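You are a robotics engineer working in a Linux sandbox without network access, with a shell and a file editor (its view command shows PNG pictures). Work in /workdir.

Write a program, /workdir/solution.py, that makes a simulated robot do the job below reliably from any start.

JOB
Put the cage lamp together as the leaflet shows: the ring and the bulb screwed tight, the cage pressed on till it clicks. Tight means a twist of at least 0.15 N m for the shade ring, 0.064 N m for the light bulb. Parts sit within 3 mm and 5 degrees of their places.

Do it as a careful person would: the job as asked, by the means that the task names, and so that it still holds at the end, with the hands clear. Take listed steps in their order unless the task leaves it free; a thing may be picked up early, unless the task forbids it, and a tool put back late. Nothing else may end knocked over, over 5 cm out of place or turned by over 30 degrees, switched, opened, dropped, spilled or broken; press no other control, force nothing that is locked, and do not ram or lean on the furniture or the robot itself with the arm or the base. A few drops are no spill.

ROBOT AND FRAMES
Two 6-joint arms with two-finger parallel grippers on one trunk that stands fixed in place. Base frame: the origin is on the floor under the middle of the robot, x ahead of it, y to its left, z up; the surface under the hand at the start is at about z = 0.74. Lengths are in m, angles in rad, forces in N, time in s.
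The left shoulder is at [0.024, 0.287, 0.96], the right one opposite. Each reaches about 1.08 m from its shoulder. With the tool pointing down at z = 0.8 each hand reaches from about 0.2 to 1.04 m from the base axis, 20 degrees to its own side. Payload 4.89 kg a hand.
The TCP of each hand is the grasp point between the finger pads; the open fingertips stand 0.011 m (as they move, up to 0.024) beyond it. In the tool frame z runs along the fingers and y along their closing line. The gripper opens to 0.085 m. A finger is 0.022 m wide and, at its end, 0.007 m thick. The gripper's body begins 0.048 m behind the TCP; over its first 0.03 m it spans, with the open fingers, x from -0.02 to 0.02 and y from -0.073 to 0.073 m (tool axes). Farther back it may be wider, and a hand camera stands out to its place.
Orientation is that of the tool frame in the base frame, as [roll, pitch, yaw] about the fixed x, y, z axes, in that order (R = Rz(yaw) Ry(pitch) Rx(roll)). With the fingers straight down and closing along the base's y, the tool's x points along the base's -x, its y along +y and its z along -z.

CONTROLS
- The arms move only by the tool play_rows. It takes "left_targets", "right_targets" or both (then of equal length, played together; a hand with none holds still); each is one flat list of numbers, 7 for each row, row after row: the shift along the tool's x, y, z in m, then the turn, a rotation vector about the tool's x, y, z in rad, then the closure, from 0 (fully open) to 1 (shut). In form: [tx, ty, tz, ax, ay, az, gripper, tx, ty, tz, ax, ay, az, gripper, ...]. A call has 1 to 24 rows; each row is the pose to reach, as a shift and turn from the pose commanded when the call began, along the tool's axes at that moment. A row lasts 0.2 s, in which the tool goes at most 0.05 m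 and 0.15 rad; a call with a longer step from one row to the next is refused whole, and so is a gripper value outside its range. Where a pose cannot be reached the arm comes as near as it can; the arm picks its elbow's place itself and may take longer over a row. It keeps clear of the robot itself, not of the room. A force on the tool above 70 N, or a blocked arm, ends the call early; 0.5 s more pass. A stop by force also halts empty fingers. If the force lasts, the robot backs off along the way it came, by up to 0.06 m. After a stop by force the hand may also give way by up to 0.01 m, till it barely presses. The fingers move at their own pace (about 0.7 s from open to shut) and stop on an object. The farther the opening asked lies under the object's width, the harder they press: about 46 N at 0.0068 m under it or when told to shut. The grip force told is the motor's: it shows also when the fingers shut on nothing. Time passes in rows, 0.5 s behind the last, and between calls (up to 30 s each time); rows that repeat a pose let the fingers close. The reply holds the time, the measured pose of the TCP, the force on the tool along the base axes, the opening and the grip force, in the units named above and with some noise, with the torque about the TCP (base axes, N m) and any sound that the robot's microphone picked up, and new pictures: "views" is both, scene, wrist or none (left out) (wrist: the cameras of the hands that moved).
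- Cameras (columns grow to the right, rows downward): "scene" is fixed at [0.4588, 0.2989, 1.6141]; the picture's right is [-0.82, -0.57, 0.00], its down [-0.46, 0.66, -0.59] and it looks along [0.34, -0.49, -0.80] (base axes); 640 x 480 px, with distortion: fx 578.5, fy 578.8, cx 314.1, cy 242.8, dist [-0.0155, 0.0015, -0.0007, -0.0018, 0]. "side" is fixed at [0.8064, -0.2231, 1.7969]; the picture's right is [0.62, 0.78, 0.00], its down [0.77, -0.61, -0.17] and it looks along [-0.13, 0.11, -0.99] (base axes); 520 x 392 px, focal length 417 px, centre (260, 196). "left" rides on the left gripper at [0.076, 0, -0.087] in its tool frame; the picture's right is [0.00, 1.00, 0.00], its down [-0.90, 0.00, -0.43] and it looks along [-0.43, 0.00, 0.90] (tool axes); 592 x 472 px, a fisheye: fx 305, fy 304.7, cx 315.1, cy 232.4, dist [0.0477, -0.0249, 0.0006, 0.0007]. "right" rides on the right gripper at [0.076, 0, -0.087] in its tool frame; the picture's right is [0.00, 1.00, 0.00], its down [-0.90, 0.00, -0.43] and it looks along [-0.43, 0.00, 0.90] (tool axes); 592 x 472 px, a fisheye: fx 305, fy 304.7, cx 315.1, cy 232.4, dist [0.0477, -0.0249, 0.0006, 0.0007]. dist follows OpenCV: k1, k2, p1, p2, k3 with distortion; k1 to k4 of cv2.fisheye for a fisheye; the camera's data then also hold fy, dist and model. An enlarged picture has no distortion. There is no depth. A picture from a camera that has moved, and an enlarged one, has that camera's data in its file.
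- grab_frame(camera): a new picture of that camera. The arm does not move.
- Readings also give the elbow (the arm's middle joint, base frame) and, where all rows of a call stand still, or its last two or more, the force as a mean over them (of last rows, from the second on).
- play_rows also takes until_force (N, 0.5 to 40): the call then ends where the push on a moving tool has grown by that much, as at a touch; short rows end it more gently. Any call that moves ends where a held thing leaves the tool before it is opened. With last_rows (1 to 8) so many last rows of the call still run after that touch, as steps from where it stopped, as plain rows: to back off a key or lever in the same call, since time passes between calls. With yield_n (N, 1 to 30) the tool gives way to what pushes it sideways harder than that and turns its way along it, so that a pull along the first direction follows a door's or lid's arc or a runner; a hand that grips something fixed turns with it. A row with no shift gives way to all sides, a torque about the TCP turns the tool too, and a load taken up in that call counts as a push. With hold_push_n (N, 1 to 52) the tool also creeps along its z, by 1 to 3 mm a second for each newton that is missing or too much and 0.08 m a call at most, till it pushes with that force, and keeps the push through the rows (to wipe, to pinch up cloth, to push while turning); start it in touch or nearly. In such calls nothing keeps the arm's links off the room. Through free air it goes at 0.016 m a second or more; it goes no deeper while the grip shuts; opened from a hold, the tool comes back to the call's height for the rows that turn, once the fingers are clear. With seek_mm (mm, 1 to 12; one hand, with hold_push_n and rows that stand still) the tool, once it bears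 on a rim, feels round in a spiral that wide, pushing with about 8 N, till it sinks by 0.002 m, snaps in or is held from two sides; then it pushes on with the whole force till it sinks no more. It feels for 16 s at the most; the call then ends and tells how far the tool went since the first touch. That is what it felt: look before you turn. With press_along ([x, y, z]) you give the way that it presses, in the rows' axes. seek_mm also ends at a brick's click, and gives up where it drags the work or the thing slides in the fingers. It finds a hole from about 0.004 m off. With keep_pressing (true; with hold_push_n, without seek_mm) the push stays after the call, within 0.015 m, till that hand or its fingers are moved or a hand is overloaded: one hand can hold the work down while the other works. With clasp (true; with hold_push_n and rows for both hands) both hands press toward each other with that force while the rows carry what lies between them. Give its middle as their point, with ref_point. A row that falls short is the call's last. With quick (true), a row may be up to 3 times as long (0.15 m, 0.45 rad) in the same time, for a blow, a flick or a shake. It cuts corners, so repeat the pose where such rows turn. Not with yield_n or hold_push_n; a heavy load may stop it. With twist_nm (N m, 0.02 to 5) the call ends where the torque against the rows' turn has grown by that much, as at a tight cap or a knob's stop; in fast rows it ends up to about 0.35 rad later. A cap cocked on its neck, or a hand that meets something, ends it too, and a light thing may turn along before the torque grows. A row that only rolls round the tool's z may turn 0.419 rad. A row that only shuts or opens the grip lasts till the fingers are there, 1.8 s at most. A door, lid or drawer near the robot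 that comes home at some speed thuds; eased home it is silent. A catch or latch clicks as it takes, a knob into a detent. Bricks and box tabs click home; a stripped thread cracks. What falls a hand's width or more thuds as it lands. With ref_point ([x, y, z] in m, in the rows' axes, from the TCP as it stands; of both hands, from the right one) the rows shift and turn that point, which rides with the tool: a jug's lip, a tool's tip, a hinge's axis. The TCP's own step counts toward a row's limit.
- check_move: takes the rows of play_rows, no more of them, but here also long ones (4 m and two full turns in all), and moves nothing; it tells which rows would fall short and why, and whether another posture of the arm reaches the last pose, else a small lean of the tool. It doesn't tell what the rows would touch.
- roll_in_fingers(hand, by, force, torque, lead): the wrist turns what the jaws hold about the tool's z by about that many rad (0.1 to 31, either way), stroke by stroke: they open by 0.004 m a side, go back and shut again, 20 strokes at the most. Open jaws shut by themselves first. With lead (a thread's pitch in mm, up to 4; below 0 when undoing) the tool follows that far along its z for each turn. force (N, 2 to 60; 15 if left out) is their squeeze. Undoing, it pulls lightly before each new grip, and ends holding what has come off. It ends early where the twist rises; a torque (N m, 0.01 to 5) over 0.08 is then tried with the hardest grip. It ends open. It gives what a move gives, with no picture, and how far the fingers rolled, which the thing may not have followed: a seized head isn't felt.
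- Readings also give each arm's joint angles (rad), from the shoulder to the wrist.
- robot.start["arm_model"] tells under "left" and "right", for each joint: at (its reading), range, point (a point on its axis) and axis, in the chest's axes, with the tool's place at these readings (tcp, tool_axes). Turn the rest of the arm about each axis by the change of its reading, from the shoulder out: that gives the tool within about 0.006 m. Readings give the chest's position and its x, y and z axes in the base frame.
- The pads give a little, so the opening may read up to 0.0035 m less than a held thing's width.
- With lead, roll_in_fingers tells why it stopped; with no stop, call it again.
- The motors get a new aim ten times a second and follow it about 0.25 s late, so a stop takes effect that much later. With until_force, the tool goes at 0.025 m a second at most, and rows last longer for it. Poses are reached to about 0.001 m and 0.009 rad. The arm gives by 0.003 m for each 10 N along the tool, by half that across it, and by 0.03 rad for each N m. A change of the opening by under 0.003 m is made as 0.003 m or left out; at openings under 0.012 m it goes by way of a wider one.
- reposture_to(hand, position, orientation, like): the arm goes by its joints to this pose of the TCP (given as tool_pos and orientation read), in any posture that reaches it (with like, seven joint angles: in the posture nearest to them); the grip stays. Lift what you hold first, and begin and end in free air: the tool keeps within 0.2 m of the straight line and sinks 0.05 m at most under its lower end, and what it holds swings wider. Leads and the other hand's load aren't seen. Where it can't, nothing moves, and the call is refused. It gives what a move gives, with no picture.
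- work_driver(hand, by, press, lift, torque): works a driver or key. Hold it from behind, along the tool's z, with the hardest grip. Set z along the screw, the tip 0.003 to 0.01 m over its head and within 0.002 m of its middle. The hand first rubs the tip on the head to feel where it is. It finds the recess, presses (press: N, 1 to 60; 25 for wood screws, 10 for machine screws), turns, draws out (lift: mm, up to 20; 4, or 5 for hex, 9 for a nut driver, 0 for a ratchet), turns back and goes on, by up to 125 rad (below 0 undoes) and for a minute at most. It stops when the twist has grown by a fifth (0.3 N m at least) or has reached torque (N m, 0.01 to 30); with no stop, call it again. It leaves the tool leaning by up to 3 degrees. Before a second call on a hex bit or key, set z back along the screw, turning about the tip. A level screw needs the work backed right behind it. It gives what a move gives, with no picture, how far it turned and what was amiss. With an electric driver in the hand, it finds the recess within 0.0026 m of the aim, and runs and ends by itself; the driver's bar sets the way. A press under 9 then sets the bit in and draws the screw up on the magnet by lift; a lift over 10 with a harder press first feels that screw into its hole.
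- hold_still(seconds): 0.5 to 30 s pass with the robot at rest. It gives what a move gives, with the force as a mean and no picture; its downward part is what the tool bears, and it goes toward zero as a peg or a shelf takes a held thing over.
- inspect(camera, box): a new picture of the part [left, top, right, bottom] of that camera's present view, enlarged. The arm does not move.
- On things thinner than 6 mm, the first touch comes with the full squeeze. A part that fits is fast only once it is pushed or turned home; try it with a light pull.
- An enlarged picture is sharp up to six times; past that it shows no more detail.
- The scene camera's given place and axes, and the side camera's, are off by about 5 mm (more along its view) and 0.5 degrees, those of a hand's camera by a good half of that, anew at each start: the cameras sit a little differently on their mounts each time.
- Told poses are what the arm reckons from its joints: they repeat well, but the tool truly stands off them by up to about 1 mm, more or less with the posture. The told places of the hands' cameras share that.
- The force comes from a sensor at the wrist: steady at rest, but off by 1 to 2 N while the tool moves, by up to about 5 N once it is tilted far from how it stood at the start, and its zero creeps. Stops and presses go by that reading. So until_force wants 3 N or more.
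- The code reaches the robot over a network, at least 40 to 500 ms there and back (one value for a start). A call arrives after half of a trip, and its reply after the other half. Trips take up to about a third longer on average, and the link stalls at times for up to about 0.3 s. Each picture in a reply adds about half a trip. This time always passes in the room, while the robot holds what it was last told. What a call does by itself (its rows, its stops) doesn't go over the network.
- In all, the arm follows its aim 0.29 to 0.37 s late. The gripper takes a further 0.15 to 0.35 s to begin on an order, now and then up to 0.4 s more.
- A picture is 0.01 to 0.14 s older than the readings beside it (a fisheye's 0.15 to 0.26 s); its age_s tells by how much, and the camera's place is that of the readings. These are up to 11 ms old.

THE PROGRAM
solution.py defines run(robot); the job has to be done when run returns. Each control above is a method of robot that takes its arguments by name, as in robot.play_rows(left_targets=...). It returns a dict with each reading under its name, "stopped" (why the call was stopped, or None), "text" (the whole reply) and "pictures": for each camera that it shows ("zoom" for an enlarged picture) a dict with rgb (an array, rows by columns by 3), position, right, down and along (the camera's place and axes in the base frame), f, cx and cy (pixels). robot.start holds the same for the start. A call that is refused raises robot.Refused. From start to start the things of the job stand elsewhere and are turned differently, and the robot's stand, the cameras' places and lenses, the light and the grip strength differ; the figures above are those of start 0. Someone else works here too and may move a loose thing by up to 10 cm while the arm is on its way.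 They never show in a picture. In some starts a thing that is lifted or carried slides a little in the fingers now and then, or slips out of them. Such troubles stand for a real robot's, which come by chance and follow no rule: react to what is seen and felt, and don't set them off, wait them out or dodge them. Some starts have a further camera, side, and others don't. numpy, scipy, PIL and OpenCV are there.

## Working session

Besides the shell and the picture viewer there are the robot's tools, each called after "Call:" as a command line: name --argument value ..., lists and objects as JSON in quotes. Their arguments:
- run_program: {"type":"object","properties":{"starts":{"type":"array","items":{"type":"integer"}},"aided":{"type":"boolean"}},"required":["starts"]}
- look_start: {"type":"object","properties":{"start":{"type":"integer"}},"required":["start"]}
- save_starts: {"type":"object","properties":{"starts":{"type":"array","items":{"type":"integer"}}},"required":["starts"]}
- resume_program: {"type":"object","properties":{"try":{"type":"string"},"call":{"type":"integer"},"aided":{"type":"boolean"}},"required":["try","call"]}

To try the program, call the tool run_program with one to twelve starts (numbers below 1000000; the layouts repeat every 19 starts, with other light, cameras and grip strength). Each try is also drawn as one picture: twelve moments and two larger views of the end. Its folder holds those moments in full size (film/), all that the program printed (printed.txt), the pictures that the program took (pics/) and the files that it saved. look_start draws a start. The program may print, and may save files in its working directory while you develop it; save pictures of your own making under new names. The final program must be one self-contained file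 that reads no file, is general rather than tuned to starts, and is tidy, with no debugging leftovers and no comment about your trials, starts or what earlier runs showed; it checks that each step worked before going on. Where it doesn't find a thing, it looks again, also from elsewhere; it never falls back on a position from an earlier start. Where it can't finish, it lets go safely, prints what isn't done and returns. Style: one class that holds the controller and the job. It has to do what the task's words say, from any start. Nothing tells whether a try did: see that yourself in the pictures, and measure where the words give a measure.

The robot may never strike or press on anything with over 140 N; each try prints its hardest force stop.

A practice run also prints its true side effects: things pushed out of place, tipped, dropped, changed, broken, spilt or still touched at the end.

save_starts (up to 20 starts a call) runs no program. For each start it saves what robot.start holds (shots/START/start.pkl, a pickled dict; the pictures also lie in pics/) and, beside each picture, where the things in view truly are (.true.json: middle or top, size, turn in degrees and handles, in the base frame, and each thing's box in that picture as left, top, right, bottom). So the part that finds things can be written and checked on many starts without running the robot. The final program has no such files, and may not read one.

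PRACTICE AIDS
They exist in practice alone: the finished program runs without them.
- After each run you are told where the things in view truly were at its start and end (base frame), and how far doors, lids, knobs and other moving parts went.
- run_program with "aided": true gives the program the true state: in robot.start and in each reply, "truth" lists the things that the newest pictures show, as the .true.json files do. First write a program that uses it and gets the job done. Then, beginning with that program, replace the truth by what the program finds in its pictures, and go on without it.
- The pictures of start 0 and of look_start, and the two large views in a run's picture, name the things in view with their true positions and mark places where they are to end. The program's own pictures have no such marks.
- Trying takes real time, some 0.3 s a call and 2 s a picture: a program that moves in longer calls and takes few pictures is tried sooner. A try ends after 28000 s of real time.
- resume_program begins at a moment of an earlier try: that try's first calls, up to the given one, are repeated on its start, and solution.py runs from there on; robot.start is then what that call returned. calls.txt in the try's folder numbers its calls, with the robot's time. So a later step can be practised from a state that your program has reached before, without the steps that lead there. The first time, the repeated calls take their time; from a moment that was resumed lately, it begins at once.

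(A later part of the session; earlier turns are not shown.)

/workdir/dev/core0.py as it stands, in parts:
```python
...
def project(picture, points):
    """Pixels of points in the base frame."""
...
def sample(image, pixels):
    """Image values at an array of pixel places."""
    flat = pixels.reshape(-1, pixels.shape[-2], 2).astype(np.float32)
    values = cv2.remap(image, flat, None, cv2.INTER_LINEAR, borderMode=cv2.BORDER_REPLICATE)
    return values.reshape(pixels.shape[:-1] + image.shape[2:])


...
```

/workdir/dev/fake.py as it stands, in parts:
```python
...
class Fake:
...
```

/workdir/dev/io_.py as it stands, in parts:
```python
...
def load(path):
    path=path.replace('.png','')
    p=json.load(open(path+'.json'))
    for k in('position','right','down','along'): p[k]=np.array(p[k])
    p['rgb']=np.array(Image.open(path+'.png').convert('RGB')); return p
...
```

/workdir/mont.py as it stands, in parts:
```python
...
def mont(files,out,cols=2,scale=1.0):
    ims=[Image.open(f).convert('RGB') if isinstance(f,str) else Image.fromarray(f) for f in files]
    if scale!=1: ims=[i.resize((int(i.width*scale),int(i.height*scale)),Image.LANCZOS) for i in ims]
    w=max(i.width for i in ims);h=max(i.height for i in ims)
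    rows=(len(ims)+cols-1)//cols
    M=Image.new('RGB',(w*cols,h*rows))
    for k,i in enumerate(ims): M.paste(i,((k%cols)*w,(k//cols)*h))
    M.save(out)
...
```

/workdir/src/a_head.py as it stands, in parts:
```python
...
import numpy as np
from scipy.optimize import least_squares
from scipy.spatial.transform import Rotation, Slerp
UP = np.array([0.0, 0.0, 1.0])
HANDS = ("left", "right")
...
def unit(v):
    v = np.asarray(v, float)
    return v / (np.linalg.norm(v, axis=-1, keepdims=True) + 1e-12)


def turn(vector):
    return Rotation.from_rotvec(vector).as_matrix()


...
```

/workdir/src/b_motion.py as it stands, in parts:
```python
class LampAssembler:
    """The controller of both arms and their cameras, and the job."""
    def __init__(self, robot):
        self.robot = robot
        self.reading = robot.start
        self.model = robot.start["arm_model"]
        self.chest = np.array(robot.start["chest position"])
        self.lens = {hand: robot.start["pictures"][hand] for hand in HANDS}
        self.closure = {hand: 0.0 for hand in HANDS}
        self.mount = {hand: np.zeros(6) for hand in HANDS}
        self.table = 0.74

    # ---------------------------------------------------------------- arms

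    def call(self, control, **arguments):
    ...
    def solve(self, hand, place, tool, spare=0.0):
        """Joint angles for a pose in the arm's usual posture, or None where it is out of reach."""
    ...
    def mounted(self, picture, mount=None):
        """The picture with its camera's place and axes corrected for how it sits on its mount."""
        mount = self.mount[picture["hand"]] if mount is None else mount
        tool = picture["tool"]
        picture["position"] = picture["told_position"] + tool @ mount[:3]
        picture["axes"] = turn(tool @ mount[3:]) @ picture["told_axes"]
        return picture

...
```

Call:
run_program --starts '[29,30,31,32,33,34,35,36,37]' --aided true

```text
start 29: the program ran to its end; ended at 104 s after 60 calls; force stops 0; side effects: none; picture: runs/012_start29/film.png
truly, at the start (base frame, m): lamp base middle [0.777, 0.061, 0.781], turned 78.0 degrees; brass sleeve middle [0.691, 0.278, 0.761], turned -63.0 degrees; enamel shade middle [0.818, 0.269, 0.764], turned -101.0 degrees; shade ring middle [0.667, -0.269, 0.755], turned -64.0 degrees; light bulb middle [0.853, -0.28, 0.761], turned 4.0 degrees; wire cage middle [0.896, -0.179, 0.776], turned -145.0 degrees; bulb board middle [0.78, -0.22, 0.752], turned -90.0 degrees; shade board middle [0.774, 0.278, 0.743], turned -101.0 degrees
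truly, at the end (base frame, m): lamp base middle [0.71, 0.025, 0.781], turned 81.0 degrees; brass sleeve middle [0.691, 0.278, 0.761], turned -63.0 degrees; enamel shade middle [0.818, 0.269, 0.764], turned -101.0 degrees; shade ring middle [0.667, -0.269, 0.755], turned -64.0 degrees; light bulb middle [0.853, -0.28, 0.761], turned 4.0 degrees; wire cage middle [0.896, -0.179, 0.776], turned -145.0 degrees; shade board middle [0.774, 0.278, 0.743], turned -101.0 degrees; bulb board middle [0.78, -0.22, 0.752], turned -90.0 degrees

start 30: the program ran to its end; ended at 107 s after 59 calls; force stops 0; side effects: none; picture: runs/012_start30/film.png
truly, at the start (base frame, m): lamp base middle [0.791, -0.039, 0.781], turned -147.0 degrees; brass sleeve middle [0.705, 0.24, 0.761], turned -82.0 degrees; enamel shade middle [0.839, 0.23, 0.764], turned -70.0 degrees; shade ring middle [0.7, -0.258, 0.755], turned -54.0 degrees; light bulb middle [0.797, -0.258, 0.786], turned -26.0 degrees; wire cage middle [0.858, -0.331, 0.776], turned -103.0 degrees; shade board middle [0.794, 0.253, 0.743], turned -82.0 degrees; bulb board middle [0.797, -0.258, 0.752], turned -116.0 degrees
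truly, at the end (base frame, m): lamp base middle [0.71, -0.019, 0.781], turned -147.0 degrees; brass sleeve middle [0.705, 0.24, 0.761], turned -82.0 degrees; enamel shade middle [0.839, 0.23, 0.764], turned -70.0 degrees; shade ring middle [0.7, -0.258, 0.755], turned -54.0 degrees; light bulb middle [0.797, -0.258, 0.786], turned -26.0 degrees; wire cage middle [0.858, -0.331, 0.776], turned -103.0 degrees; bulb board middle [0.797, -0.258, 0.752], turned -116.0 degrees; shade board middle [0.794, 0.253, 0.743], turned -82.0 degrees

start 31: the program ran to its end; ended at 131 s after 60 calls; force stops 0; side effects: none; picture: runs/012_start31/film.png
truly, at the start (base frame, m): lamp base middle [0.876, 0.088, 0.781], turned 111.0 degrees; brass sleeve middle [0.738, 0.363, 0.761], turned -92.0 degrees; enamel shade middle [0.902, 0.326, 0.764], turned 70.0 degrees; shade ring middle [0.747, -0.143, 0.755], turned 77.0 degrees; light bulb middle [0.838, -0.23, 0.762], turned 162.0 degrees; wire cage middle [0.933, -0.156, 0.8], turned 6.0 degrees; shade board middle [0.828, 0.359, 0.743], turned -92.0 degrees
truly, at the end (base frame, m): lamp base middle [0.71, 0.043, 0.781], turned 111.0 degrees; brass sleeve middle [0.738, 0.363, 0.761], turned -92.0 degrees; enamel shade middle [0.902, 0.326, 0.764], turned 70.0 degrees; shade ring middle [0.747, -0.143, 0.755], turned 77.0 degrees; light bulb middle [0.838, -0.23, 0.762], turned 162.0 degrees; wire cage middle [0.933, -0.156, 0.8], turned 6.0 degrees; shade board middle [0.828, 0.359, 0.743], turned -92.0 degrees; bulb board middle [0.834, -0.166, 0.752], turned -84.0 degrees

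start 32: the program ran to its end; ended at 110 s after 59 calls; force stops 0; side effects: none; picture: runs/012_start32/film.png
truly, at the start (base frame, m): lamp base middle [0.811, -0.032, 0.781], turned -129.0 degrees; brass sleeve middle [0.693, 0.203, 0.761], turned -81.0 degrees; enamel shade middle [0.832, 0.205, 0.764], turned -10.0 degrees; shade ring middle [0.738, -0.303, 0.755], turned 78.0 degrees; light bulb middle [0.806, -0.388, 0.763], turned -43.0 degrees; wire cage middle [0.881, -0.391, 0.773], turned -1.0 degrees; bulb board middle [0.804, -0.328, 0.752], turned -87.0 degrees; shade board middle [0.782, 0.216, 0.743], turned -81.0 degrees
truly, at the end (base frame, m): lamp base middle [0.71, -0.016, 0.781], turned -129.0 degrees; brass sleeve middle [0.693, 0.203, 0.761], turned -81.0 degrees; enamel shade middle [0.832, 0.205, 0.764], turned -10.0 degrees; shade ring middle [0.738, -0.303, 0.755], turned 78.0 degrees; light bulb middle [0.806, -0.388, 0.763], turned -43.0 degrees; wire cage middle [0.881, -0.391, 0.773], turned -1.0 degrees; bulb board middle [0.804, -0.328, 0.752], turned -87.0 degrees; shade board middle [0.782, 0.216, 0.743], turned -81.0 degrees

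start 33: the program ran to its end; ended at 100 s after 60 calls; force stops 0; side effects: none; picture: runs/012_start33/film.png
truly, at the start (base frame, m): lamp base middle [0.828, 0.11, 0.781], turned -135.0 degrees; brass sleeve middle [0.739, 0.328, 0.761], turned 173.0 degrees; enamel shade middle [0.863, 0.34, 0.764], turned -91.0 degrees; shade ring middle [0.686, -0.182, 0.755], turned -6.0 degrees; light bulb middle [0.838, -0.213, 0.766], turned 14.0 degrees; wire cage middle [0.979, -0.244, 0.77], turned 54.0 degrees; shade board middle [0.818, 0.341, 0.743], turned -91.0 degrees; bulb board middle [0.833, -0.173, 0.752], turned -87.0 degrees
truly, at the end (base frame, m): lamp base middle [0.71, 0.05, 0.781], turned -135.0 degrees; brass sleeve middle [0.739, 0.328, 0.761], turned 173.0 degrees; enamel shade middle [0.863, 0.34, 0.764], turned -91.0 degrees; shade ring middle [0.686, -0.182, 0.755], turned -6.0 degrees; light bulb middle [0.838, -0.213, 0.766], turned 14.0 degrees; wire cage middle [0.979, -0.244, 0.77], turned 54.0 degrees; shade board middle [0.818, 0.341, 0.743], turned -91.0 degrees; bulb board middle [0.833, -0.173, 0.752], turned -87.0 degrees

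start 34: the program ran to its end; ended at 102 s after 59 calls; force stops 0; side effects: none; picture: runs/012_start34/film.png
truly, at the start (base frame, m): lamp base middle [0.787, -0.009, 0.781], turned -144.0 degrees; brass sleeve middle [0.724, 0.245, 0.761], turned 4.0 degrees; enamel shade middle [0.872, 0.258, 0.764], turned -89.0 degrees; shade ring middle [0.635, -0.345, 0.749], turned 126.0 degrees; light bulb middle [0.739, -0.365, 0.76], turned -149.0 degrees; wire cage middle [0.876, -0.252, 0.776], turned -38.0 degrees; shade board middle [0.794, 0.222, 0.743], turned -88.0 degrees; bulb board middle [0.8, -0.268, 0.752], turned -84.0 degrees
truly, at the end (base frame, m): lamp base middle [0.71, -0.005, 0.781], turned -144.0 degrees; brass sleeve middle [0.724, 0.245, 0.761], turned 4.0 degrees; enamel shade middle [0.872, 0.258, 0.764], turned -89.0 degrees; shade ring middle [0.635, -0.345, 0.749], turned 126.0 degrees; light bulb middle [0.739, -0.365, 0.76], turned -149.0 degrees; wire cage middle [0.876, -0.252, 0.776], turned -38.0 degrees; bulb board middle [0.8, -0.268, 0.752], turned -84.0 degrees; shade board middle [0.794, 0.222, 0.743], turned -88.0 degrees

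start 35: the program ran to its end; ended at 116 s after 59 calls; force stops 0; side effects: none; picture: runs/012_start35/film.png
truly, at the start (base frame, m): lamp base middle [0.851, -0.205, 0.781], turned -169.0 degrees; brass sleeve middle [0.736, 0.128, 0.761], turned 152.0 degrees; enamel shade middle [0.886, 0.139, 0.764], turned -81.0 degrees; shade ring middle [0.759, -0.443, 0.753], turned -177.0 degrees; light bulb middle [0.805, -0.366, 0.765], turned -130.0 degrees; wire cage middle [0.944, -0.446, 0.773], turned 20.0 degrees; bulb board middle [0.847, -0.375, 0.752], turned -89.0 degrees
truly, at the end (base frame, m): lamp base middle [0.711, -0.089, 0.781], turned -169.0 degrees; brass sleeve middle [0.736, 0.128, 0.761], turned 152.0 degrees; enamel shade middle [0.886, 0.139, 0.764], turned -81.0 degrees; shade ring middle [0.759, -0.443, 0.753], turned -177.0 degrees; light bulb middle [0.805, -0.366, 0.765], turned -130.0 degrees; wire cage middle [0.944, -0.446, 0.773], turned 20.0 degrees; bulb board middle [0.847, -0.375, 0.752], turned -89.0 degrees; shade board middle [0.827, 0.153, 0.743], turned -94.0 degrees

start 36: the program ran to its end; ended at 98 s after 59 calls; force stops 0; side effects: none; picture: runs/012_start36/film.png
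truly, at the start (base frame, m): lamp base middle [0.825, -0.038, 0.781], turned 53.0 degrees; brass sleeve middle [0.709, 0.3, 0.761], turned 102.0 degrees; enamel shade middle [0.869, 0.286, 0.764], turned 173.0 degrees; shade ring middle [0.697, -0.19, 0.755], turned 137.0 degrees; light bulb middle [0.697, -0.29, 0.763], turned -77.0 degrees; wire cage middle [0.904, -0.293, 0.771], turned 28.0 degrees; shade board middle [0.789, 0.306, 0.743], turned -104.0 degrees; bulb board middle [0.78, -0.22, 0.752], turned -90.0 degrees
truly, at the end (base frame, m): lamp base middle [0.711, -0.019, 0.781], turned 53.0 degrees; brass sleeve middle [0.709, 0.3, 0.761], turned 102.0 degrees; enamel shade middle [0.869, 0.286, 0.764], turned 173.0 degrees; shade ring middle [0.697, -0.19, 0.755], turned 137.0 degrees; light bulb middle [0.697, -0.29, 0.763], turned -77.0 degrees; wire cage middle [0.904, -0.293, 0.771], turned 28.0 degrees; shade board middle [0.789, 0.306, 0.743], turned -104.0 degrees; bulb board middle [0.78, -0.22, 0.752], turned -90.0 degrees

start 37: the program ran to its end; ended at 104 s after 60 calls; force stops 0; side effects: none; picture: runs/012_start37/film.png
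truly, at the start (base frame, m): lamp base middle [0.821, 0.001, 0.781], turned -153.0 degrees; brass sleeve middle [0.686, 0.31, 0.761], turned -106.0 degrees; enamel shade middle [0.838, 0.286, 0.764], turned -10.0 degrees; shade ring middle [0.74, -0.2, 0.755], turned 178.0 degrees; light bulb middle [0.789, -0.276, 0.76], turned 115.0 degrees; wire cage middle [0.901, -0.225, 0.776], turned 1.0 degrees; shade board middle [0.772, 0.285, 0.743], turned -106.0 degrees; bulb board middle [0.801, -0.202, 0.752], turned -85.0 degrees
truly, at the end (base frame, m): lamp base middle [0.71, 0.0, 0.781], turned -153.0 degrees; brass sleeve middle [0.686, 0.31, 0.761], turned -106.0 degrees; enamel shade middle [0.838, 0.286, 0.764], turned -10.0 degrees; shade ring middle [0.74, -0.2, 0.755], turned 178.0 degrees; light bulb middle [0.789, -0.276, 0.76], turned 115.0 degrees; wire cage middle [0.901, -0.225, 0.776], turned 1.0 degrees; shade board middle [0.772, 0.285, 0.743], turned -106.0 degrees; bulb board middle [0.801, -0.202, 0.752], turned -85.0 degrees
```

```bash
cd /workdir; cat runs/01[12]_*/printed.txt | head; cat > dev/data.py <<'EOF'
import pickle,glob,re
def sets():
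    for f in sorted(glob.glob('/workdir/runs/01[12]_start*/data.pkl'),key=lambda f:int(re.search(r'start(\d+)',f).group(1))%19):
        yield int(re.search(r'start(\d+)',f).group(1)),pickle.load(open(f,'rb'))
EOF
cat > /tmp/o.py <<'EOF'
import sys; sys.path[:0]=['/workdir/dev','/workdir']
from core0 import *; from data import sets; from mont import mont
ims=[]
for n,D in sets():
    p=D[1][1]; 
    X,Y=np.meshgrid(np.arange(1.12,0.56,-0.0015),np.arange(0.0,-0.54,-0.0015),indexing='ij')
    ims.append(sample(p['rgb'],project(p,np.stack([X,Y,0*X+0.75],-1))))
    if 'lamp leaflet' in D[1][2]: print(n,D[1][2]['lamp leaflet'])
mont(ims,'v/a.png',5)
EOF
python3 /tmp/o.py
```

```text
0 {'name': 'lamp leaflet', 'centre': [1.076, -0.102, 0.873], 'size': [0.42, 0.193, 0.265], 'yaw': -87.0, 'tilt': 0, 'foot_top_z': [0.74, 1.005]}
7 {'name': 'lamp leaflet', 'centre': [1.137, 0.139, 0.873], 'size': [0.42, 0.193, 0.265], 'yaw': -100.0, 'tilt': 0, 'foot_top_z': [0.74, 1.005]}
29 {'name': 'lamp leaflet', 'centre': [1.09, 0.037, 0.873], 'size': [0.42, 0.193, 0.265], 'yaw': -93.0, 'tilt': 0, 'foot_top_z': [0.74, 1.005]}
30 {'name': 'lamp leaflet', 'centre': [1.068, -0.031, 0.873], 'size': [0.42, 0.193, 0.265], 'yaw': -89.0, 'tilt': 0, 'foot_top_z': [0.74, 1.005]}
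32 {'name': 'lamp leaflet', 'centre': [1.084, -0.171, 0.873], 'size': [0.42, 0.193, 0.265], 'yaw': -90.0, 'tilt': 0, 'foot_top_z': [0.74, 1.005]}
33 {'name': 'lamp leaflet', 'centre': [1.132, 0.152, 0.873], 'size': [0.42, 0.193, 0.265], 'yaw': -89.0, 'tilt': 0, 'foot_top_z': [0.74, 1.005]}
35 {'name': 'lamp leaflet', 'centre': [1.135, -0.184, 0.873], 'size': [0.42, 0.193, 0.265], 'yaw': -85.0, 'tilt': 0, 'foot_top_z': [0.74, 1.005]}
36 {'name': 'lamp leaflet', 'centre': [1.084, 0.043, 0.873], 'size': [0.42, 0.193, 0.265], 'yaw': -89.0, 'tilt': 0, 'foot_top_z': [0.74, 1.005]}
```

View /workdir/v/a.png

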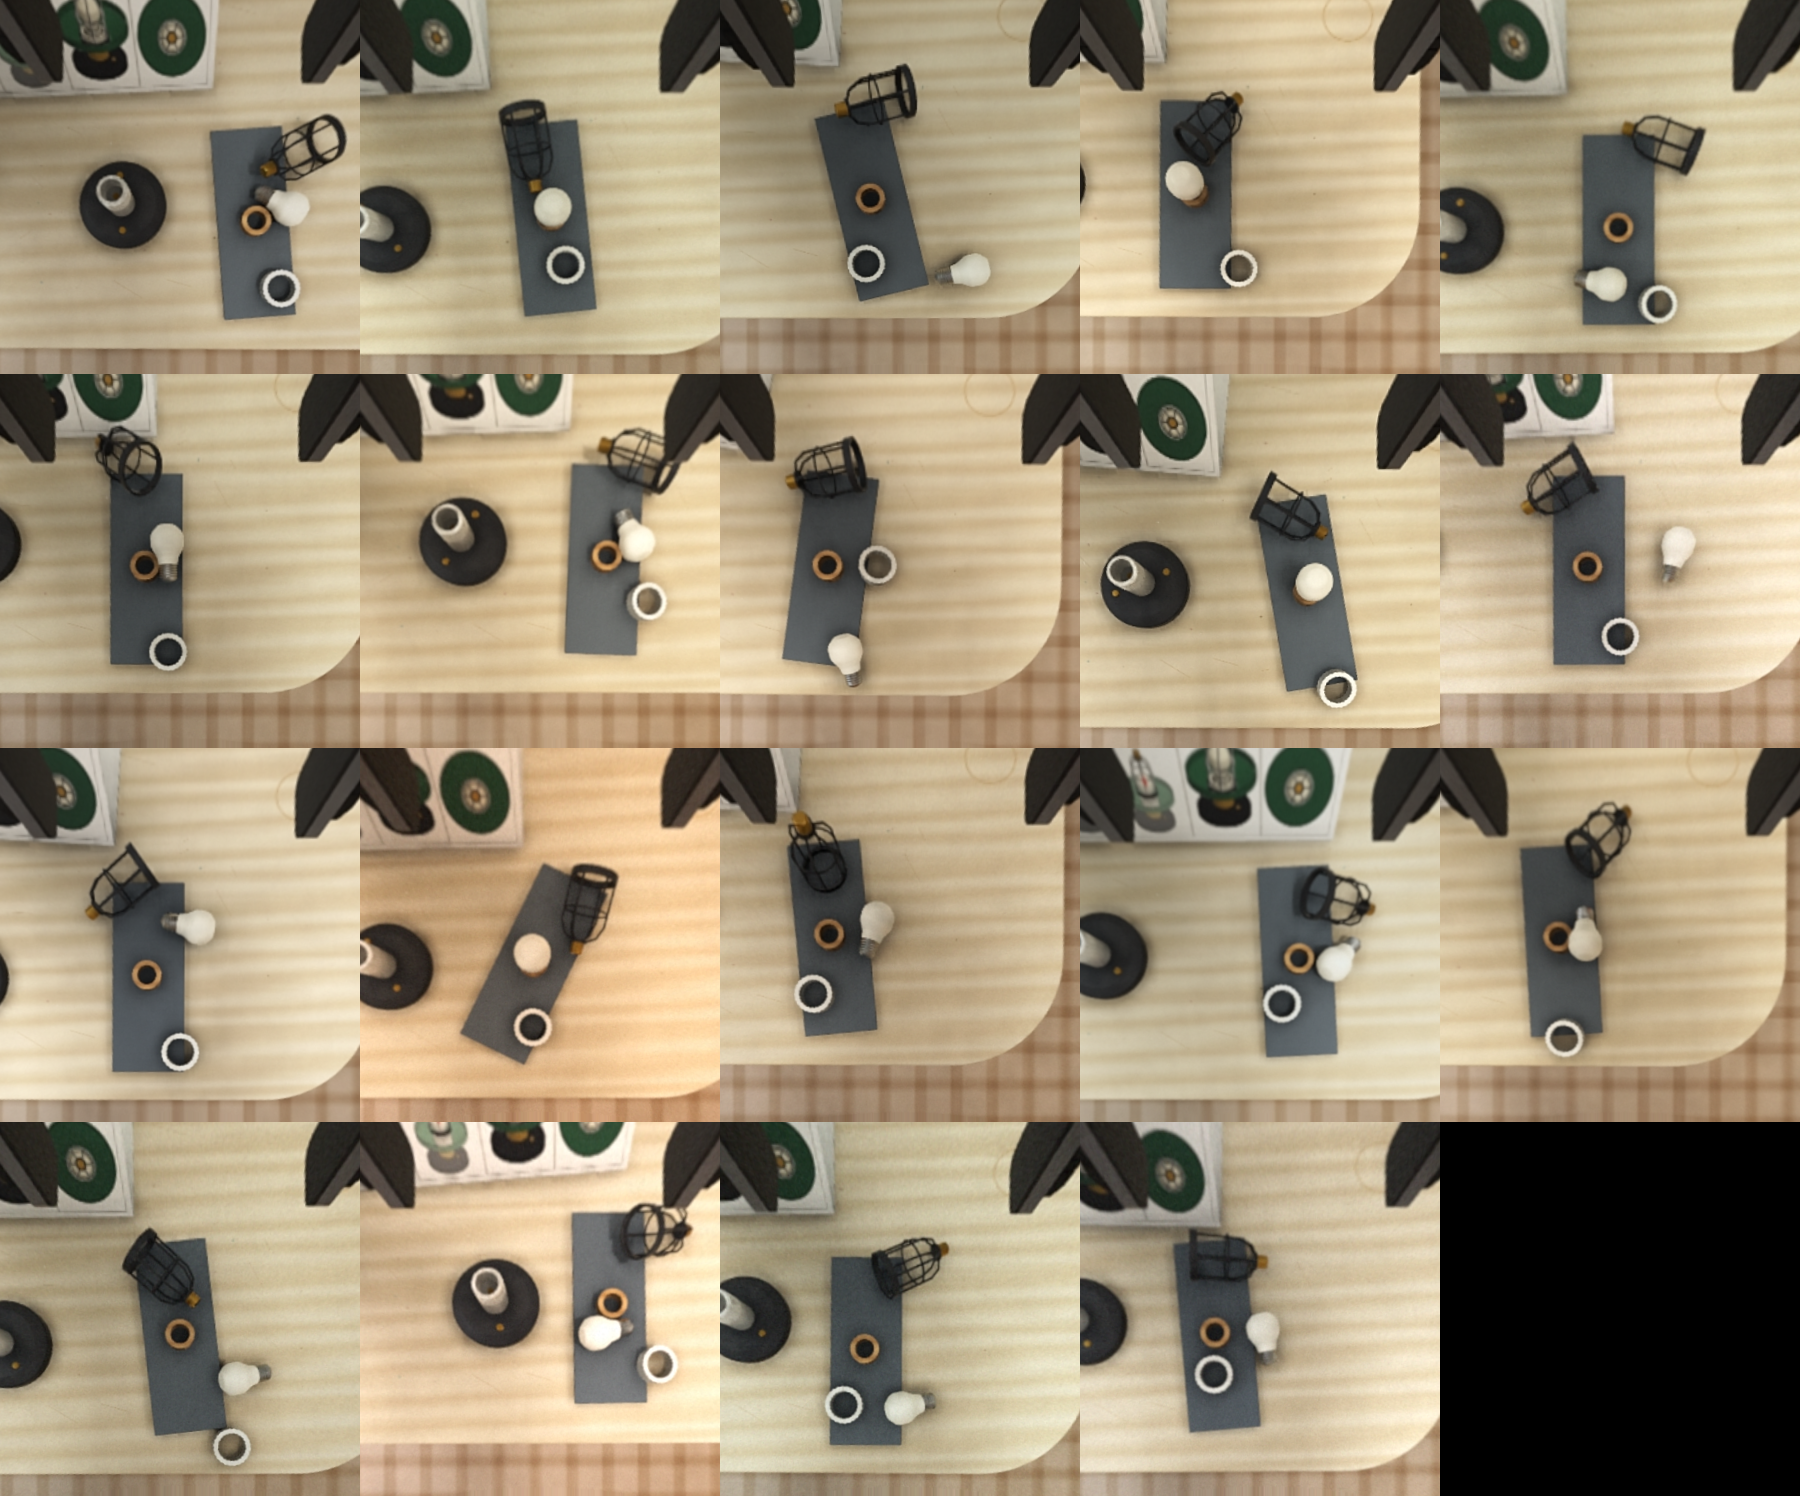

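```bash
cd /workdir; cat > src/a2_shapes.py <<'EOF'


# Outlines (radius, height) of the round things, anticlockwise from the foot, in m.
PROFILES = {
    "base": [[(0, 0), (0.065, 0), (0.065, 0.02), (0.056, 0.024), (0.0193, 0.024), (0.0193, 0.082), (0.014, 0.082),
              (0.014, 0.056), (0, 0.056)]],
    "sleeve": [[(0.021, 0), (0.0245, 0), (0.0245, 0.03), (0.021, 0.03)]],
    "shade": [[(0.0205, 0), (0.035, 0), (0.078, 0.02), (0.078, 0.037), (0.0745, 0.037), (0.0745, 0.022),
               (0.035, 0.003), (0.0205, 0.003)]],
    "ring": [[(0.0198, 0), (0.0266, 0), (0.0266, 0.018), (0.0198, 0.018)]],
    "holder": [[(0.014, 0), (0.021, 0), (0.021, 0.018), (0.014, 0.018)]],
    "bulb": [[(0, 0), (0.008, 0.001), (0.0125, 0.005), (0.0125, 0.023), (0.0135, 0.024), (0.0155, 0.035),
              (0.0215, 0.047), (0.023, 0.054), (0.023, 0.061), (0.0203, 0.069), (0.015, 0.075), (0.008, 0.0792),
              (0, 0.08)]],
    "cage": [[(0.0278, 0), (0.033, 0), (0.033, 0.008), (0.0278, 0.008)],
             [(0, 0.089), (0.012, 0.089), (0.012, 0.093), (0.0087, 0.093), (0.0087, 0.108), (0, 0.109)]],
}
CAGE_WIRE = [(0.0305, 0.008), (0.0305, 0.058), (0.0225, 0.081), (0.0115, 0.091)]
CAGE_HOOP = (0.0305, 0.046)
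WIRE_RADIUS = 0.0013
# Circles (radius, height) that show as sharp edges.
RIMS = {
    "base": [(0.0193, 0.082), (0.014, 0.082), (0.065, 0.0), (0.065, 0.02)],
    "sleeve": PROFILES["sleeve"][0],
    "shade": [(0.0205, 0.003), (0.078, 0.037), (0.0745, 0.037), (0.078, 0.02)],
    "ring": PROFILES["ring"][0],
    "holder": PROFILES["holder"][0],
    "bulb": [(0.0135, 0.024)],
    "cage": PROFILES["cage"][0] + [(0.0087, 0.093), (0.0087, 0.108)],
}
CELL = 0.00025


def distance_field(outlines):
    """Signed distance to the outlines over (height, radius), from 0.03 m below the foot."""
    inside = np.zeros((720, 480), np.uint8)
    for outline in outlines:
        cv2.fillPoly(inside, [np.round((np.array(outline) + [0, 0.03]) / CELL).astype(np.int32)], 1)
    return CELL * (cv2.distanceTransform(1 - inside, cv2.DIST_L2, 5) - cv2.distanceTransform(inside, cv2.DIST_L2, 5))


def circle(radius, height, angles):
    angles = np.asarray(angles)
    return np.stack(np.broadcast_arrays(radius * np.cos(angles), radius * np.sin(angles), height), -1)


def along(corners, spacing):
    """Evenly spread points on a broken line, and its direction at each."""
    corners = np.array(corners, float)
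    lengths = np.r_[0, np.cumsum(np.linalg.norm(np.diff(corners, axis=0), axis=1))]
    marks = np.arange(spacing / 2, lengths[-1], spacing)
    leg = np.searchsorted(lengths, marks) - 1
    ways = unit(np.diff(corners, axis=0))[leg]
    return corners[leg] + ways * (marks - lengths[leg])[:, None], ways


def cage_wires():
    """Points on the middle lines of the cage's wires, and the wires' directions."""
    lines = [[circle(r, h, k * np.pi / 3) for r, h in CAGE_WIRE] for k in range(6)]
    lines.append(circle(*CAGE_HOOP, np.arange(13) * np.pi / 6))
    points, ways = zip(*[along(line, 0.005) for line in lines])
    return np.vstack(points), np.vstack(ways)


def fingertip(opening):
    """How far the fingertips stand beyond the TCP."""
    return np.sqrt(0.0571 ** 2 - (opening / 2 - 0.005) ** 2) - 0.0329


def finger_sides(opening, z):
    """Inner and outer distance of a finger from the tool's axis at the heights z."""
    tip, half = fingertip(opening), opening / 2
    inner = np.interp(z, [-0.049, -0.048, tip - 0.04, tip], [0.0, 0.012, half, half])
    outer = np.interp(z, [-0.075, -0.048, tip - 0.035, tip], [0.073, half + 0.032, half + 0.016, half + 0.007])
    return inner, outer
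EOF
cat > src/c_fit.py <<'EOF'

    # ------------------------------------------------------ fitting shapes

    def distance(self, field, pose, points):
        """How far points lie outside a round thing, from its distance field."""
        local = (points - pose[0]) @ pose[1]
        spot = np.stack([np.hypot(local[..., 0], local[..., 1]), local[..., 2] + 0.03], -1)
        within = np.clip(spot, 0, (np.array(field.shape[::-1]) - 1) * CELL)
        cells = np.round(within / CELL).astype(int)
        return field[cells[..., 1], cells[..., 0]] + np.linalg.norm(spot - within, axis=-1)

    def behind_fingers(self, picture, points):
        """Which points the camera's own gripper hides."""
        local = (points - picture["place"]) @ picture["tool"]
        eye = (picture["position"] - picture["place"]) @ picture["tool"]
        hidden = np.zeros(local.shape[:-1], bool)
        for x in np.linspace(-0.0125, 0.0125, 5):
            share = (eye[0] - x) / np.maximum(eye[0] - local[..., 0], 1e-6)
            y, z = np.abs(eye[1] + share * (local[..., 1] - eye[1])), eye[2] + share * (local[..., 2] - eye[2])
            inner, outer = finger_sides(picture["opening"], z)
            hidden |= (share < 1) & (z < fingertip(picture["opening"]) + 0.002) & (y > inner - 0.001) & (y < outer + 0.004)
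        return hidden

    def outline(self, name, pose, picture, others):
        """Visible edge points of a thing, their normals across the view, and whether each borders black metal."""
        eye = (picture["position"] - pose[0]) @ pose[1]
        points, normals = [], []
        for radius, height in RIMS[name]:
            angles = np.linspace(0, 2 * np.pi, 96 if radius > 0.07 or name == "base" and radius < 0.02 else
                                 48 if radius > 0.01 else 16, endpoint=False)
            points.append(circle(radius, height, angles))
            normals.append(np.cross(circle(1.0, 0.0, angles + np.pi / 2), eye - points[-1]))
        for profile in PROFILES[name]:
            spots, ways = along(profile, 0.001 if name == "bulb" else 0.003)
            if name == "bulb":
                ways = unit(cv2.GaussianBlur(ways, (1, 9), 2.0, borderType=cv2.BORDER_REPLICATE))
            keep = ways[:, 1] > 0.05
            (radius, height), (inward, outward) = spots[keep].T, ways[keep].T
            cosine = (radius + inward * (eye[2] - height) / outward) / max(np.hypot(*eye[:2]), 1e-6)
            seen = np.abs(cosine) < 1
            for side in (-1, 1):
                angles = np.arctan2(eye[1], eye[0]) + side * np.arccos(cosine[seen])
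                points.append(circle(radius[seen], height[seen], angles))
                normals.append(circle(outward[seen], -inward[seen], angles))
        black = np.zeros(sum(map(len, points)), bool)
        if name == "cage":
            middles, ways = self.wires
            across = unit(np.cross(ways, eye - middles))
            points += [middles + WIRE_RADIUS * across, middles - WIRE_RADIUS * across]
            normals += [across, -across]
            black = np.r_[black, np.ones(2 * len(middles), bool)]
        points, normals = pose[0] + np.vstack(points) @ pose[1].T, unit(np.vstack(normals)) @ pose[1].T
        rays = points[:, None] + unit(picture["position"] - points)[:, None] * np.arange(0.002, 0.09, 0.002)[:, None]
        shown = ~self.behind_fingers(picture, points)
        for other, place in {**others, name: pose}.items():
            shown &= self.distance(self.solids[other], place, rays).min(1) > (-0.0007 if other == name else 0.0005)
        pixels = project(picture, points)
        shown &= np.all((pixels > 3) & (pixels < np.array(picture["rgb"].shape[1::-1]) - 4), 1)
        return points[shown], normals[shown], black[shown]

    def edge_strength(self, picture, points, normals, black, offsets):
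        """How strong an edge lies at each offset along each normal, from 0 to 1."""
        if "smooth" not in picture:
            picture["smooth"] = cv2.GaussianBlur(picture["rgb"].astype(np.float32), (0, 0), 0.7)
        spots = points[:, None] + normals[:, None] * offsets[:, None]
        tangents = np.cross(normals, unit(picture["position"] - points))[:, None]
        colours = sum(sample(picture["smooth"], project(picture, spots + s * tangents)) for s in (-0.0007, 0, 0.0007)) / 3
        pixel = np.linalg.norm(points - picture["position"], axis=1).mean() / picture["f"]
        step = offsets[1] - offsets[0]
        blur = max(1.0, pixel / step)
        slope = np.gradient(gaussian_filter1d(colours, blur, axis=1), axis=1) * 2 * blur
        level = gaussian_filter1d(colours.mean(2), 6 * blur, axis=1) + 25
        light = slope.mean(2)
        contrast = np.sqrt(light ** 2 + 3 * ((slope - light[..., None]) ** 2).sum(2)) / level
        contrast = np.where(black[:, None], np.maximum(light, 0) / level, contrast)
        return contrast ** 2 / (contrast ** 2 + 0.06 ** 2), contrast

    def edge_rows(self, name, pose, pictures, others, reach):
        """For all edge points: how each follows a change of pose, and the edges found beside it."""
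        offsets = np.linspace(-reach, reach, 81)
        middle = pose[0] + pose[1][:, 2] * MIDDLE[name]
        rows = []
        for picture in pictures:
            points, normals, black = self.outline(name, pose, picture, others)
            if len(points):
                rows.append((np.hstack([normals, np.cross(points - middle, normals)]),
                             *self.edge_strength(picture, points, normals, black, offsets)))
        return ([np.concatenate(column) for column in zip(*rows)] if rows else [np.zeros((0, 6))] * 3) + [offsets]

    @staticmethod
    def nearest_edges(strength, contrast, offsets, width):
        """The offset of the best edge near each point, and its weight."""
        peaks = (contrast[:, 1:-1] >= contrast[:, :-2]) & (contrast[:, 1:-1] > contrast[:, 2:])
        worth = peaks * (strength * contrast ** 0.5)[:, 1:-1] * np.exp(-0.5 * (offsets[1:-1] / width) ** 2)
        rows, best = np.arange(len(worth)), worth.argmax(1) + 1
        before, top, after = (contrast[rows, best + k] for k in (-1, 0, 1))
        between = np.clip(0.5 * (after - before) / np.maximum(2 * top - before - after, 1e-9), -0.5, 0.5)
        found = offsets[best] + between * (offsets[1] - offsets[0])
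        return found, strength[rows, best] * (worth.max(1) > 0) / (1 + (found / width) ** 2) ** 2

    @staticmethod
    def changed(name, pose, change):
        """A pose shifted, and turned about the thing's middle."""
        middle = pose[0] + pose[1][:, 2] * MIDDLE[name] + change[:3]
        rotation = turn(change[3:]) @ pose[1]
        return middle - rotation[:, 2] * MIDDLE[name], rotation

    def fit(self, name, pose, pictures, shift, tilt, others=None):
        """Fits a thing's shape to the edges in pictures, from a pose that may be off by about shift and tilt.

        Returns the pose and the share of its outline that lies on edges.
        """
        others = others or {}
        spread = np.r_[np.broadcast_to(shift, 3), np.broadcast_to(tilt, 3)] + 1e-7
        pixel = np.mean([np.linalg.norm(pose[0] - p["position"]) / p["f"] for p in pictures])
        random = np.random.default_rng(0)
        total = np.zeros(6)
        for share in (1.0, 0.5, 0.25):
            reach = max(0.002, 2.5 * share * (spread[:3].max() + 0.03 * spread[3:].max()))
            rows, strength, _, offsets = self.edge_rows(name, pose, pictures, others, reach)
            if len(rows) < 20:
                return pose, 0.0
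            strength = gaussian_filter1d(strength, 1.5, axis=1) - 0.7 * gaussian_filter1d(strength, 8, axis=1)
            mean, scatter = np.zeros(6), np.diag((share * spread) ** 2)
            for count in (1200, 400, 400, 300):
                tries = mean + random.standard_normal((count, 6)) @ np.linalg.cholesky(scatter).T
                cells = np.clip((tries @ rows.T / reach + 1) * 40 + 0.5, 0, 80).astype(int)
                scores = strength[np.arange(len(rows)), cells].mean(1) - 0.001 * (((total + tries) / spread) ** 2).sum(1)
                best = tries[np.argsort(-scores)[:25]]
                mean, scatter = best[:8].mean(0), np.cov(best.T) + np.diag((0.05 * share * spread) ** 2)
            pose, total = self.changed(name, pose, mean), total + mean
        for width in (0.001, 0.0007, 0.0005, 0.0005):
            width = max(width, 1.2 * pixel)
            rows, strength, contrast, offsets = self.edge_rows(name, pose, pictures, others, 4 * width)
            if len(rows) < 20:
                return pose, 0.0
            found, weight = self.nearest_edges(strength, contrast, offsets, width)
            prior = (2 * width / spread) ** 2
            change = np.linalg.solve(rows.T * weight @ rows + np.diag(prior), rows.T @ (weight * found) - prior * total)
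            pose, total = self.changed(name, pose, change), total + change
        return pose, float(weight.mean())

    def calibrate(self, hand, pictures, base):
        """Finds how a hand's camera sits on its mount from views of the socket. Returns the base's pose and the fit."""
        spread = np.array([0.003] * 3 + [0.005] * 3 + [0.01] * 3)
        rims = []
        for picture in pictures:
            pose, score = self.fit("base", base, [picture], 0.004, 0.004)
            rims.append((pose[0] + UP * SOCKET_TOP - picture["position"]) @ picture["axes"] if score > 0.3 else None)
        pairs = [(picture, rim) for picture, rim in zip(pictures, rims) if rim is not None]

        def misses(x):
            off = [(base[0] + x[6:] + UP * SOCKET_TOP - self.mounted(picture, x[:6])["position"]) @ picture["axes"] - rim
                   for picture, rim in pairs]
            flat = [o - 0.8 * unit(rim) * np.dot(o, unit(rim)) for o, (_, rim) in zip(off, pairs)]
            return np.r_[np.ravel(flat) / 0.0002, x / spread]

        best = least_squares(misses, np.zeros(9), x_scale=spread, loss="soft_l1").x
        miss = np.abs(misses(best)[:-9]).max() * 0.0002 if len(pairs) >= len(pictures) - 1 else np.inf
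        return best[:6], (base[0] + best[6:], base[1]), miss
EOF
cat >> src/a2_shapes.py <<'EOF'


SOCKET_TOP = 0.082
MIDDLE = {"base": 0.082, "sleeve": 0.015, "shade": 0.003, "ring": 0.009, "holder": 0.009, "bulb": 0.045, "cage": 0.05}
EOF
sed -i 's/^from scipy.optimize import least_squares/from scipy.ndimage import gaussian_filter1d\nfrom scipy.optimize import least_squares/' src/a_head.py
python3 - <<'EOF'
s=open('/workdir/src/b_motion.py').read()
s=s.replace("        self.table = 0.74\n","        self.table = 0.74\n        self.solids = {name: distance_field(outlines) for name, outlines in PROFILES.items()}\n        self.wires = cage_wires()\n")
open('/workdir/src/b_motion.py','w').write(s)
EOF
cat > build.sh <<'EOF'
#!/bin/bash
cd /workdir; cat src/a_head.py src/a2_shapes.py $(ls src/[b-z]*.py) > dev/lamp.py
EOF
chmod +x build.sh; ./build.sh
cat > dev/viz.py <<'EOF'
from lamp import *
def draw(d,pic,items,others=None,scale=1):
    im=pic['rgb'].copy()
    if scale!=1: im=cv2.resize(im,None,fx=scale,fy=scale,interpolation=cv2.INTER_CUBIC)
    for name,pose in items:
        P,N,B=d.outline(name,pose,pic,others or {})
        for u in (project(pic,P)+0.5)*scale-0.5: cv2.circle(im,tuple(np.round(u*16).astype(int)),14,(255,0,0),-1,cv2.LINE_AA,4)
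    return im
def label(im,t):
    cv2.putText(im,t,(4,16),0,0.55,(0,0,0),3); cv2.putText(im,t,(4,16),0,0.55,(255,255,0),1); return im
EOF
cat > /tmp/c.py <<'EOF'
import sys,time,pickle; sys.path[:0]=['/workdir/dev','/workdir']
from viz import *; from data import sets; from mont import mont; from fake import Fake
np.set_printoptions(precision=2,suppress=True,linewidth=200)
d=LampAssembler(Fake(0)); M={}
for n,D in sets():
    c=np.array(D[-1][2]['lamp base']['centre']); base=(np.array([c[0],c[1],0.74]),np.eye(3))
    for h in HANDS:
        t=time.time()
        pics=[p for tag,p,T in D if tag=='calib' and p['hand']==h]
        m,b,miss=d.calibrate(h,pics,base); M[n,h]=m
        print(n,h[0],m[:3]*1000,np.degrees(m[3:]),'base',(b[0]-base[0])*1000,'miss %.2f'%(miss*1000),'%.1fs'%(time.time()-t))
    if n==0: mont([draw(d,d.mounted(p,m),[('base',b)]) for p in pics[:6]],'v/a.png',3,0.9)
pickle.dump(M,open('dev/mounts.pkl','wb'))
EOF
python3 /tmp/c.py
```

```text
0 l [-2.2  -0.94  3.45] [-0.1   0.09  0.01] base [-0.47 -0.92  0.29] miss 0.28 0.4s
0 r [ 0.73  0.82 -1.35] [ 0.12  0.48 -0.01] base [-0.6   0.54 -1.09] miss 0.24 0.4s
1 l [ 1.35 -1.89 -1.71] [0.18 0.29 0.02] base [-0.43 -0.53  0.04] miss 0.25 0.4s
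1 r [-4.56 -1.98  1.38] [-0.17  0.11  0.02] base [0.32 2.28 0.32] miss 0.54 0.4s
2 l [-2.1   1.76  3.5 ] [-0.11  0.24 -0.02] base [-0.02  0.86  0.19] miss 0.23 0.4s
2 r [ 0.28  3.49 -2.12] [-0.11  0.23 -0.03] base [ 0.3  -0.77 -1.33] miss 0.26 0.4s
3 l [-3.17 -2.16 -4.05] [0.1  0.13 0.02] base [-0.8   0.27 -0.14] miss 0.18 0.4s
3 r [-0.05 -0.6  -3.82] [0.07 0.27 0.01] base [ 0.77  0.09 -1.06] miss 0.78 0.4s
4 l [-0.45 -0.19 -0.3 ] [-0.2   0.14 -0.  ] base [ 0.49  0.66 -0.39] miss 0.26 0.4s
4 r [-2.73 -3.42 -0.62] [0.17 0.18 0.03] base [-0.62 -0.85 -0.02] miss 0.76 0.4s
5 l [-2.15 -0.22 -1.37] [0.09 0.08 0.01] base [-0.81 -0.51  0.24] miss 0.23 0.4s
5 r [-2.15 -1.64  0.91] [-0.11  0.31  0.02] base [ 0.46  2.09 -1.23] miss 0.78 0.4s
6 l [-2.63  4.27 -0.88] [ 0.05  0.1  -0.04] base [-0.1   1.4   0.17] miss 0.22 0.4s
6 r [-1.93  0.83  0.09] [ 0.05  0.27 -0.  ] base [ 1.18  0.06 -1.03] miss 0.40 0.4s
7 l [-3.25 -0.22  0.68] [-0.14  0.19  0.  ] base [0.56 0.36 0.93] miss 0.24 0.4s
7 r [-2.84 -0.96  2.31] [0.26 0.1  0.01] base [-0.68 -1.55 -1.94] miss 0.23 0.4s
8 l [-4.    1.52  3.03] [-0.1   0.2  -0.02] base [1.15 0.22 0.06] miss 0.28 0.4s
8 r [-2.06 -0.34 -1.59] [ 0.05 -0.04  0.01] base [-1.54  0.06 -1.41] miss 0.25 0.4s
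9 l [-3.66  2.23  0.59] [-0.28  0.19 -0.02] base [-1.9  -0.11 -0.41] miss 0.28 0.4s
9 r [-2.77  0.15 -1.59] [-0.19  0.19 -0.01] base [ 0.87  0.25 -0.79] miss 0.22 0.4s
29 l [-1.44  1.69  0.19] [ 0.08  0.52 -0.01] base [0.47 0.9  0.5 ] miss 0.26 0.4s
29 r [-1.68 -2.41 -1.37] [-0.12  0.04  0.01] base [-0.06 -0.48  0.14] miss 0.64 0.4s
30 l [-0.02 -1.41  1.38] [-0.23  0.72  0.  ] base [-0.37 -0.49  0.86] miss 0.30 0.4s
30 r [ 0.46 -0.82  0.47] [-0.18  0.11  0.01] base [ 0.32 -0.12  0.01] miss 0.54 0.4s
31 l [1.04 0.36 1.25] [ 0.27  0.16 -0.  ] base [-0.89  0.37 -0.09] miss 0.41 0.4s
31 r [ 0.04 -0.12  2.54] [-0.16  0.51 -0.  ] base [ 0.5   0.82 -1.32] miss 0.15 0.4s
32 l [ 0.61  0.89 -2.03] [-0.11  0.15 -0.01] base [ 0.61 -0.92  0.15] miss 0.22 0.5s
32 r [-2.84 -2.87 -1.18] [-0.15  0.41  0.03] base [-0.22  0.58 -1.  ] miss 0.19 0.5s
33 l [ 0.14  1.48 -2.55] [ 0.04  0.38 -0.01] base [-0.15  0.94 -0.37] miss 0.22 0.4s
33 r [-1.1   1.31 -1.19] [-0.31  0.34 -0.01] base [ 0.22 -0.91 -0.53] miss 0.20 0.5s
34 l [-0.51 -2.29  0.2 ] [0.02 0.12 0.02] base [ 0.03  1.11 -0.93] miss 0.28 0.4s
34 r [-2.32  0.23  1.53] [ 0.1   0.24 -0.  ] base [ 0.7  -0.43 -0.08] miss 0.17 0.4s
35 l [-1.38  0.04  1.83] [0.24 0.09 0.  ] base [ 0.04  0.02 -0.78] miss 0.25 0.5s
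35 r [-2.2  -0.41  2.61] [ 0.12  0.06 -0.  ] base [-1.06 -0.04 -0.38] miss 0.33 0.5s
36 l [-0.61  0.92 -0.87] [ 0.06  0.51 -0.01] base [-0.94 -0.98 -0.26] miss 0.34 0.4s
36 r [ 0.19 -2.29 -2.25] [ 0.09 -0.02  0.03] base [-0.62  0.59 -1.48] miss 0.61 0.5s
37 l [ 0.85 -1.73 -1.89] [0.07 0.4  0.02] base [-0.65 -0.69  0.04] miss 0.19 0.4s
37 r [-0.18  2.27 -1.22] [ 0.02  0.34 -0.03] base [-0.06  1.54 -0.67] miss 0.24 0.4s
```

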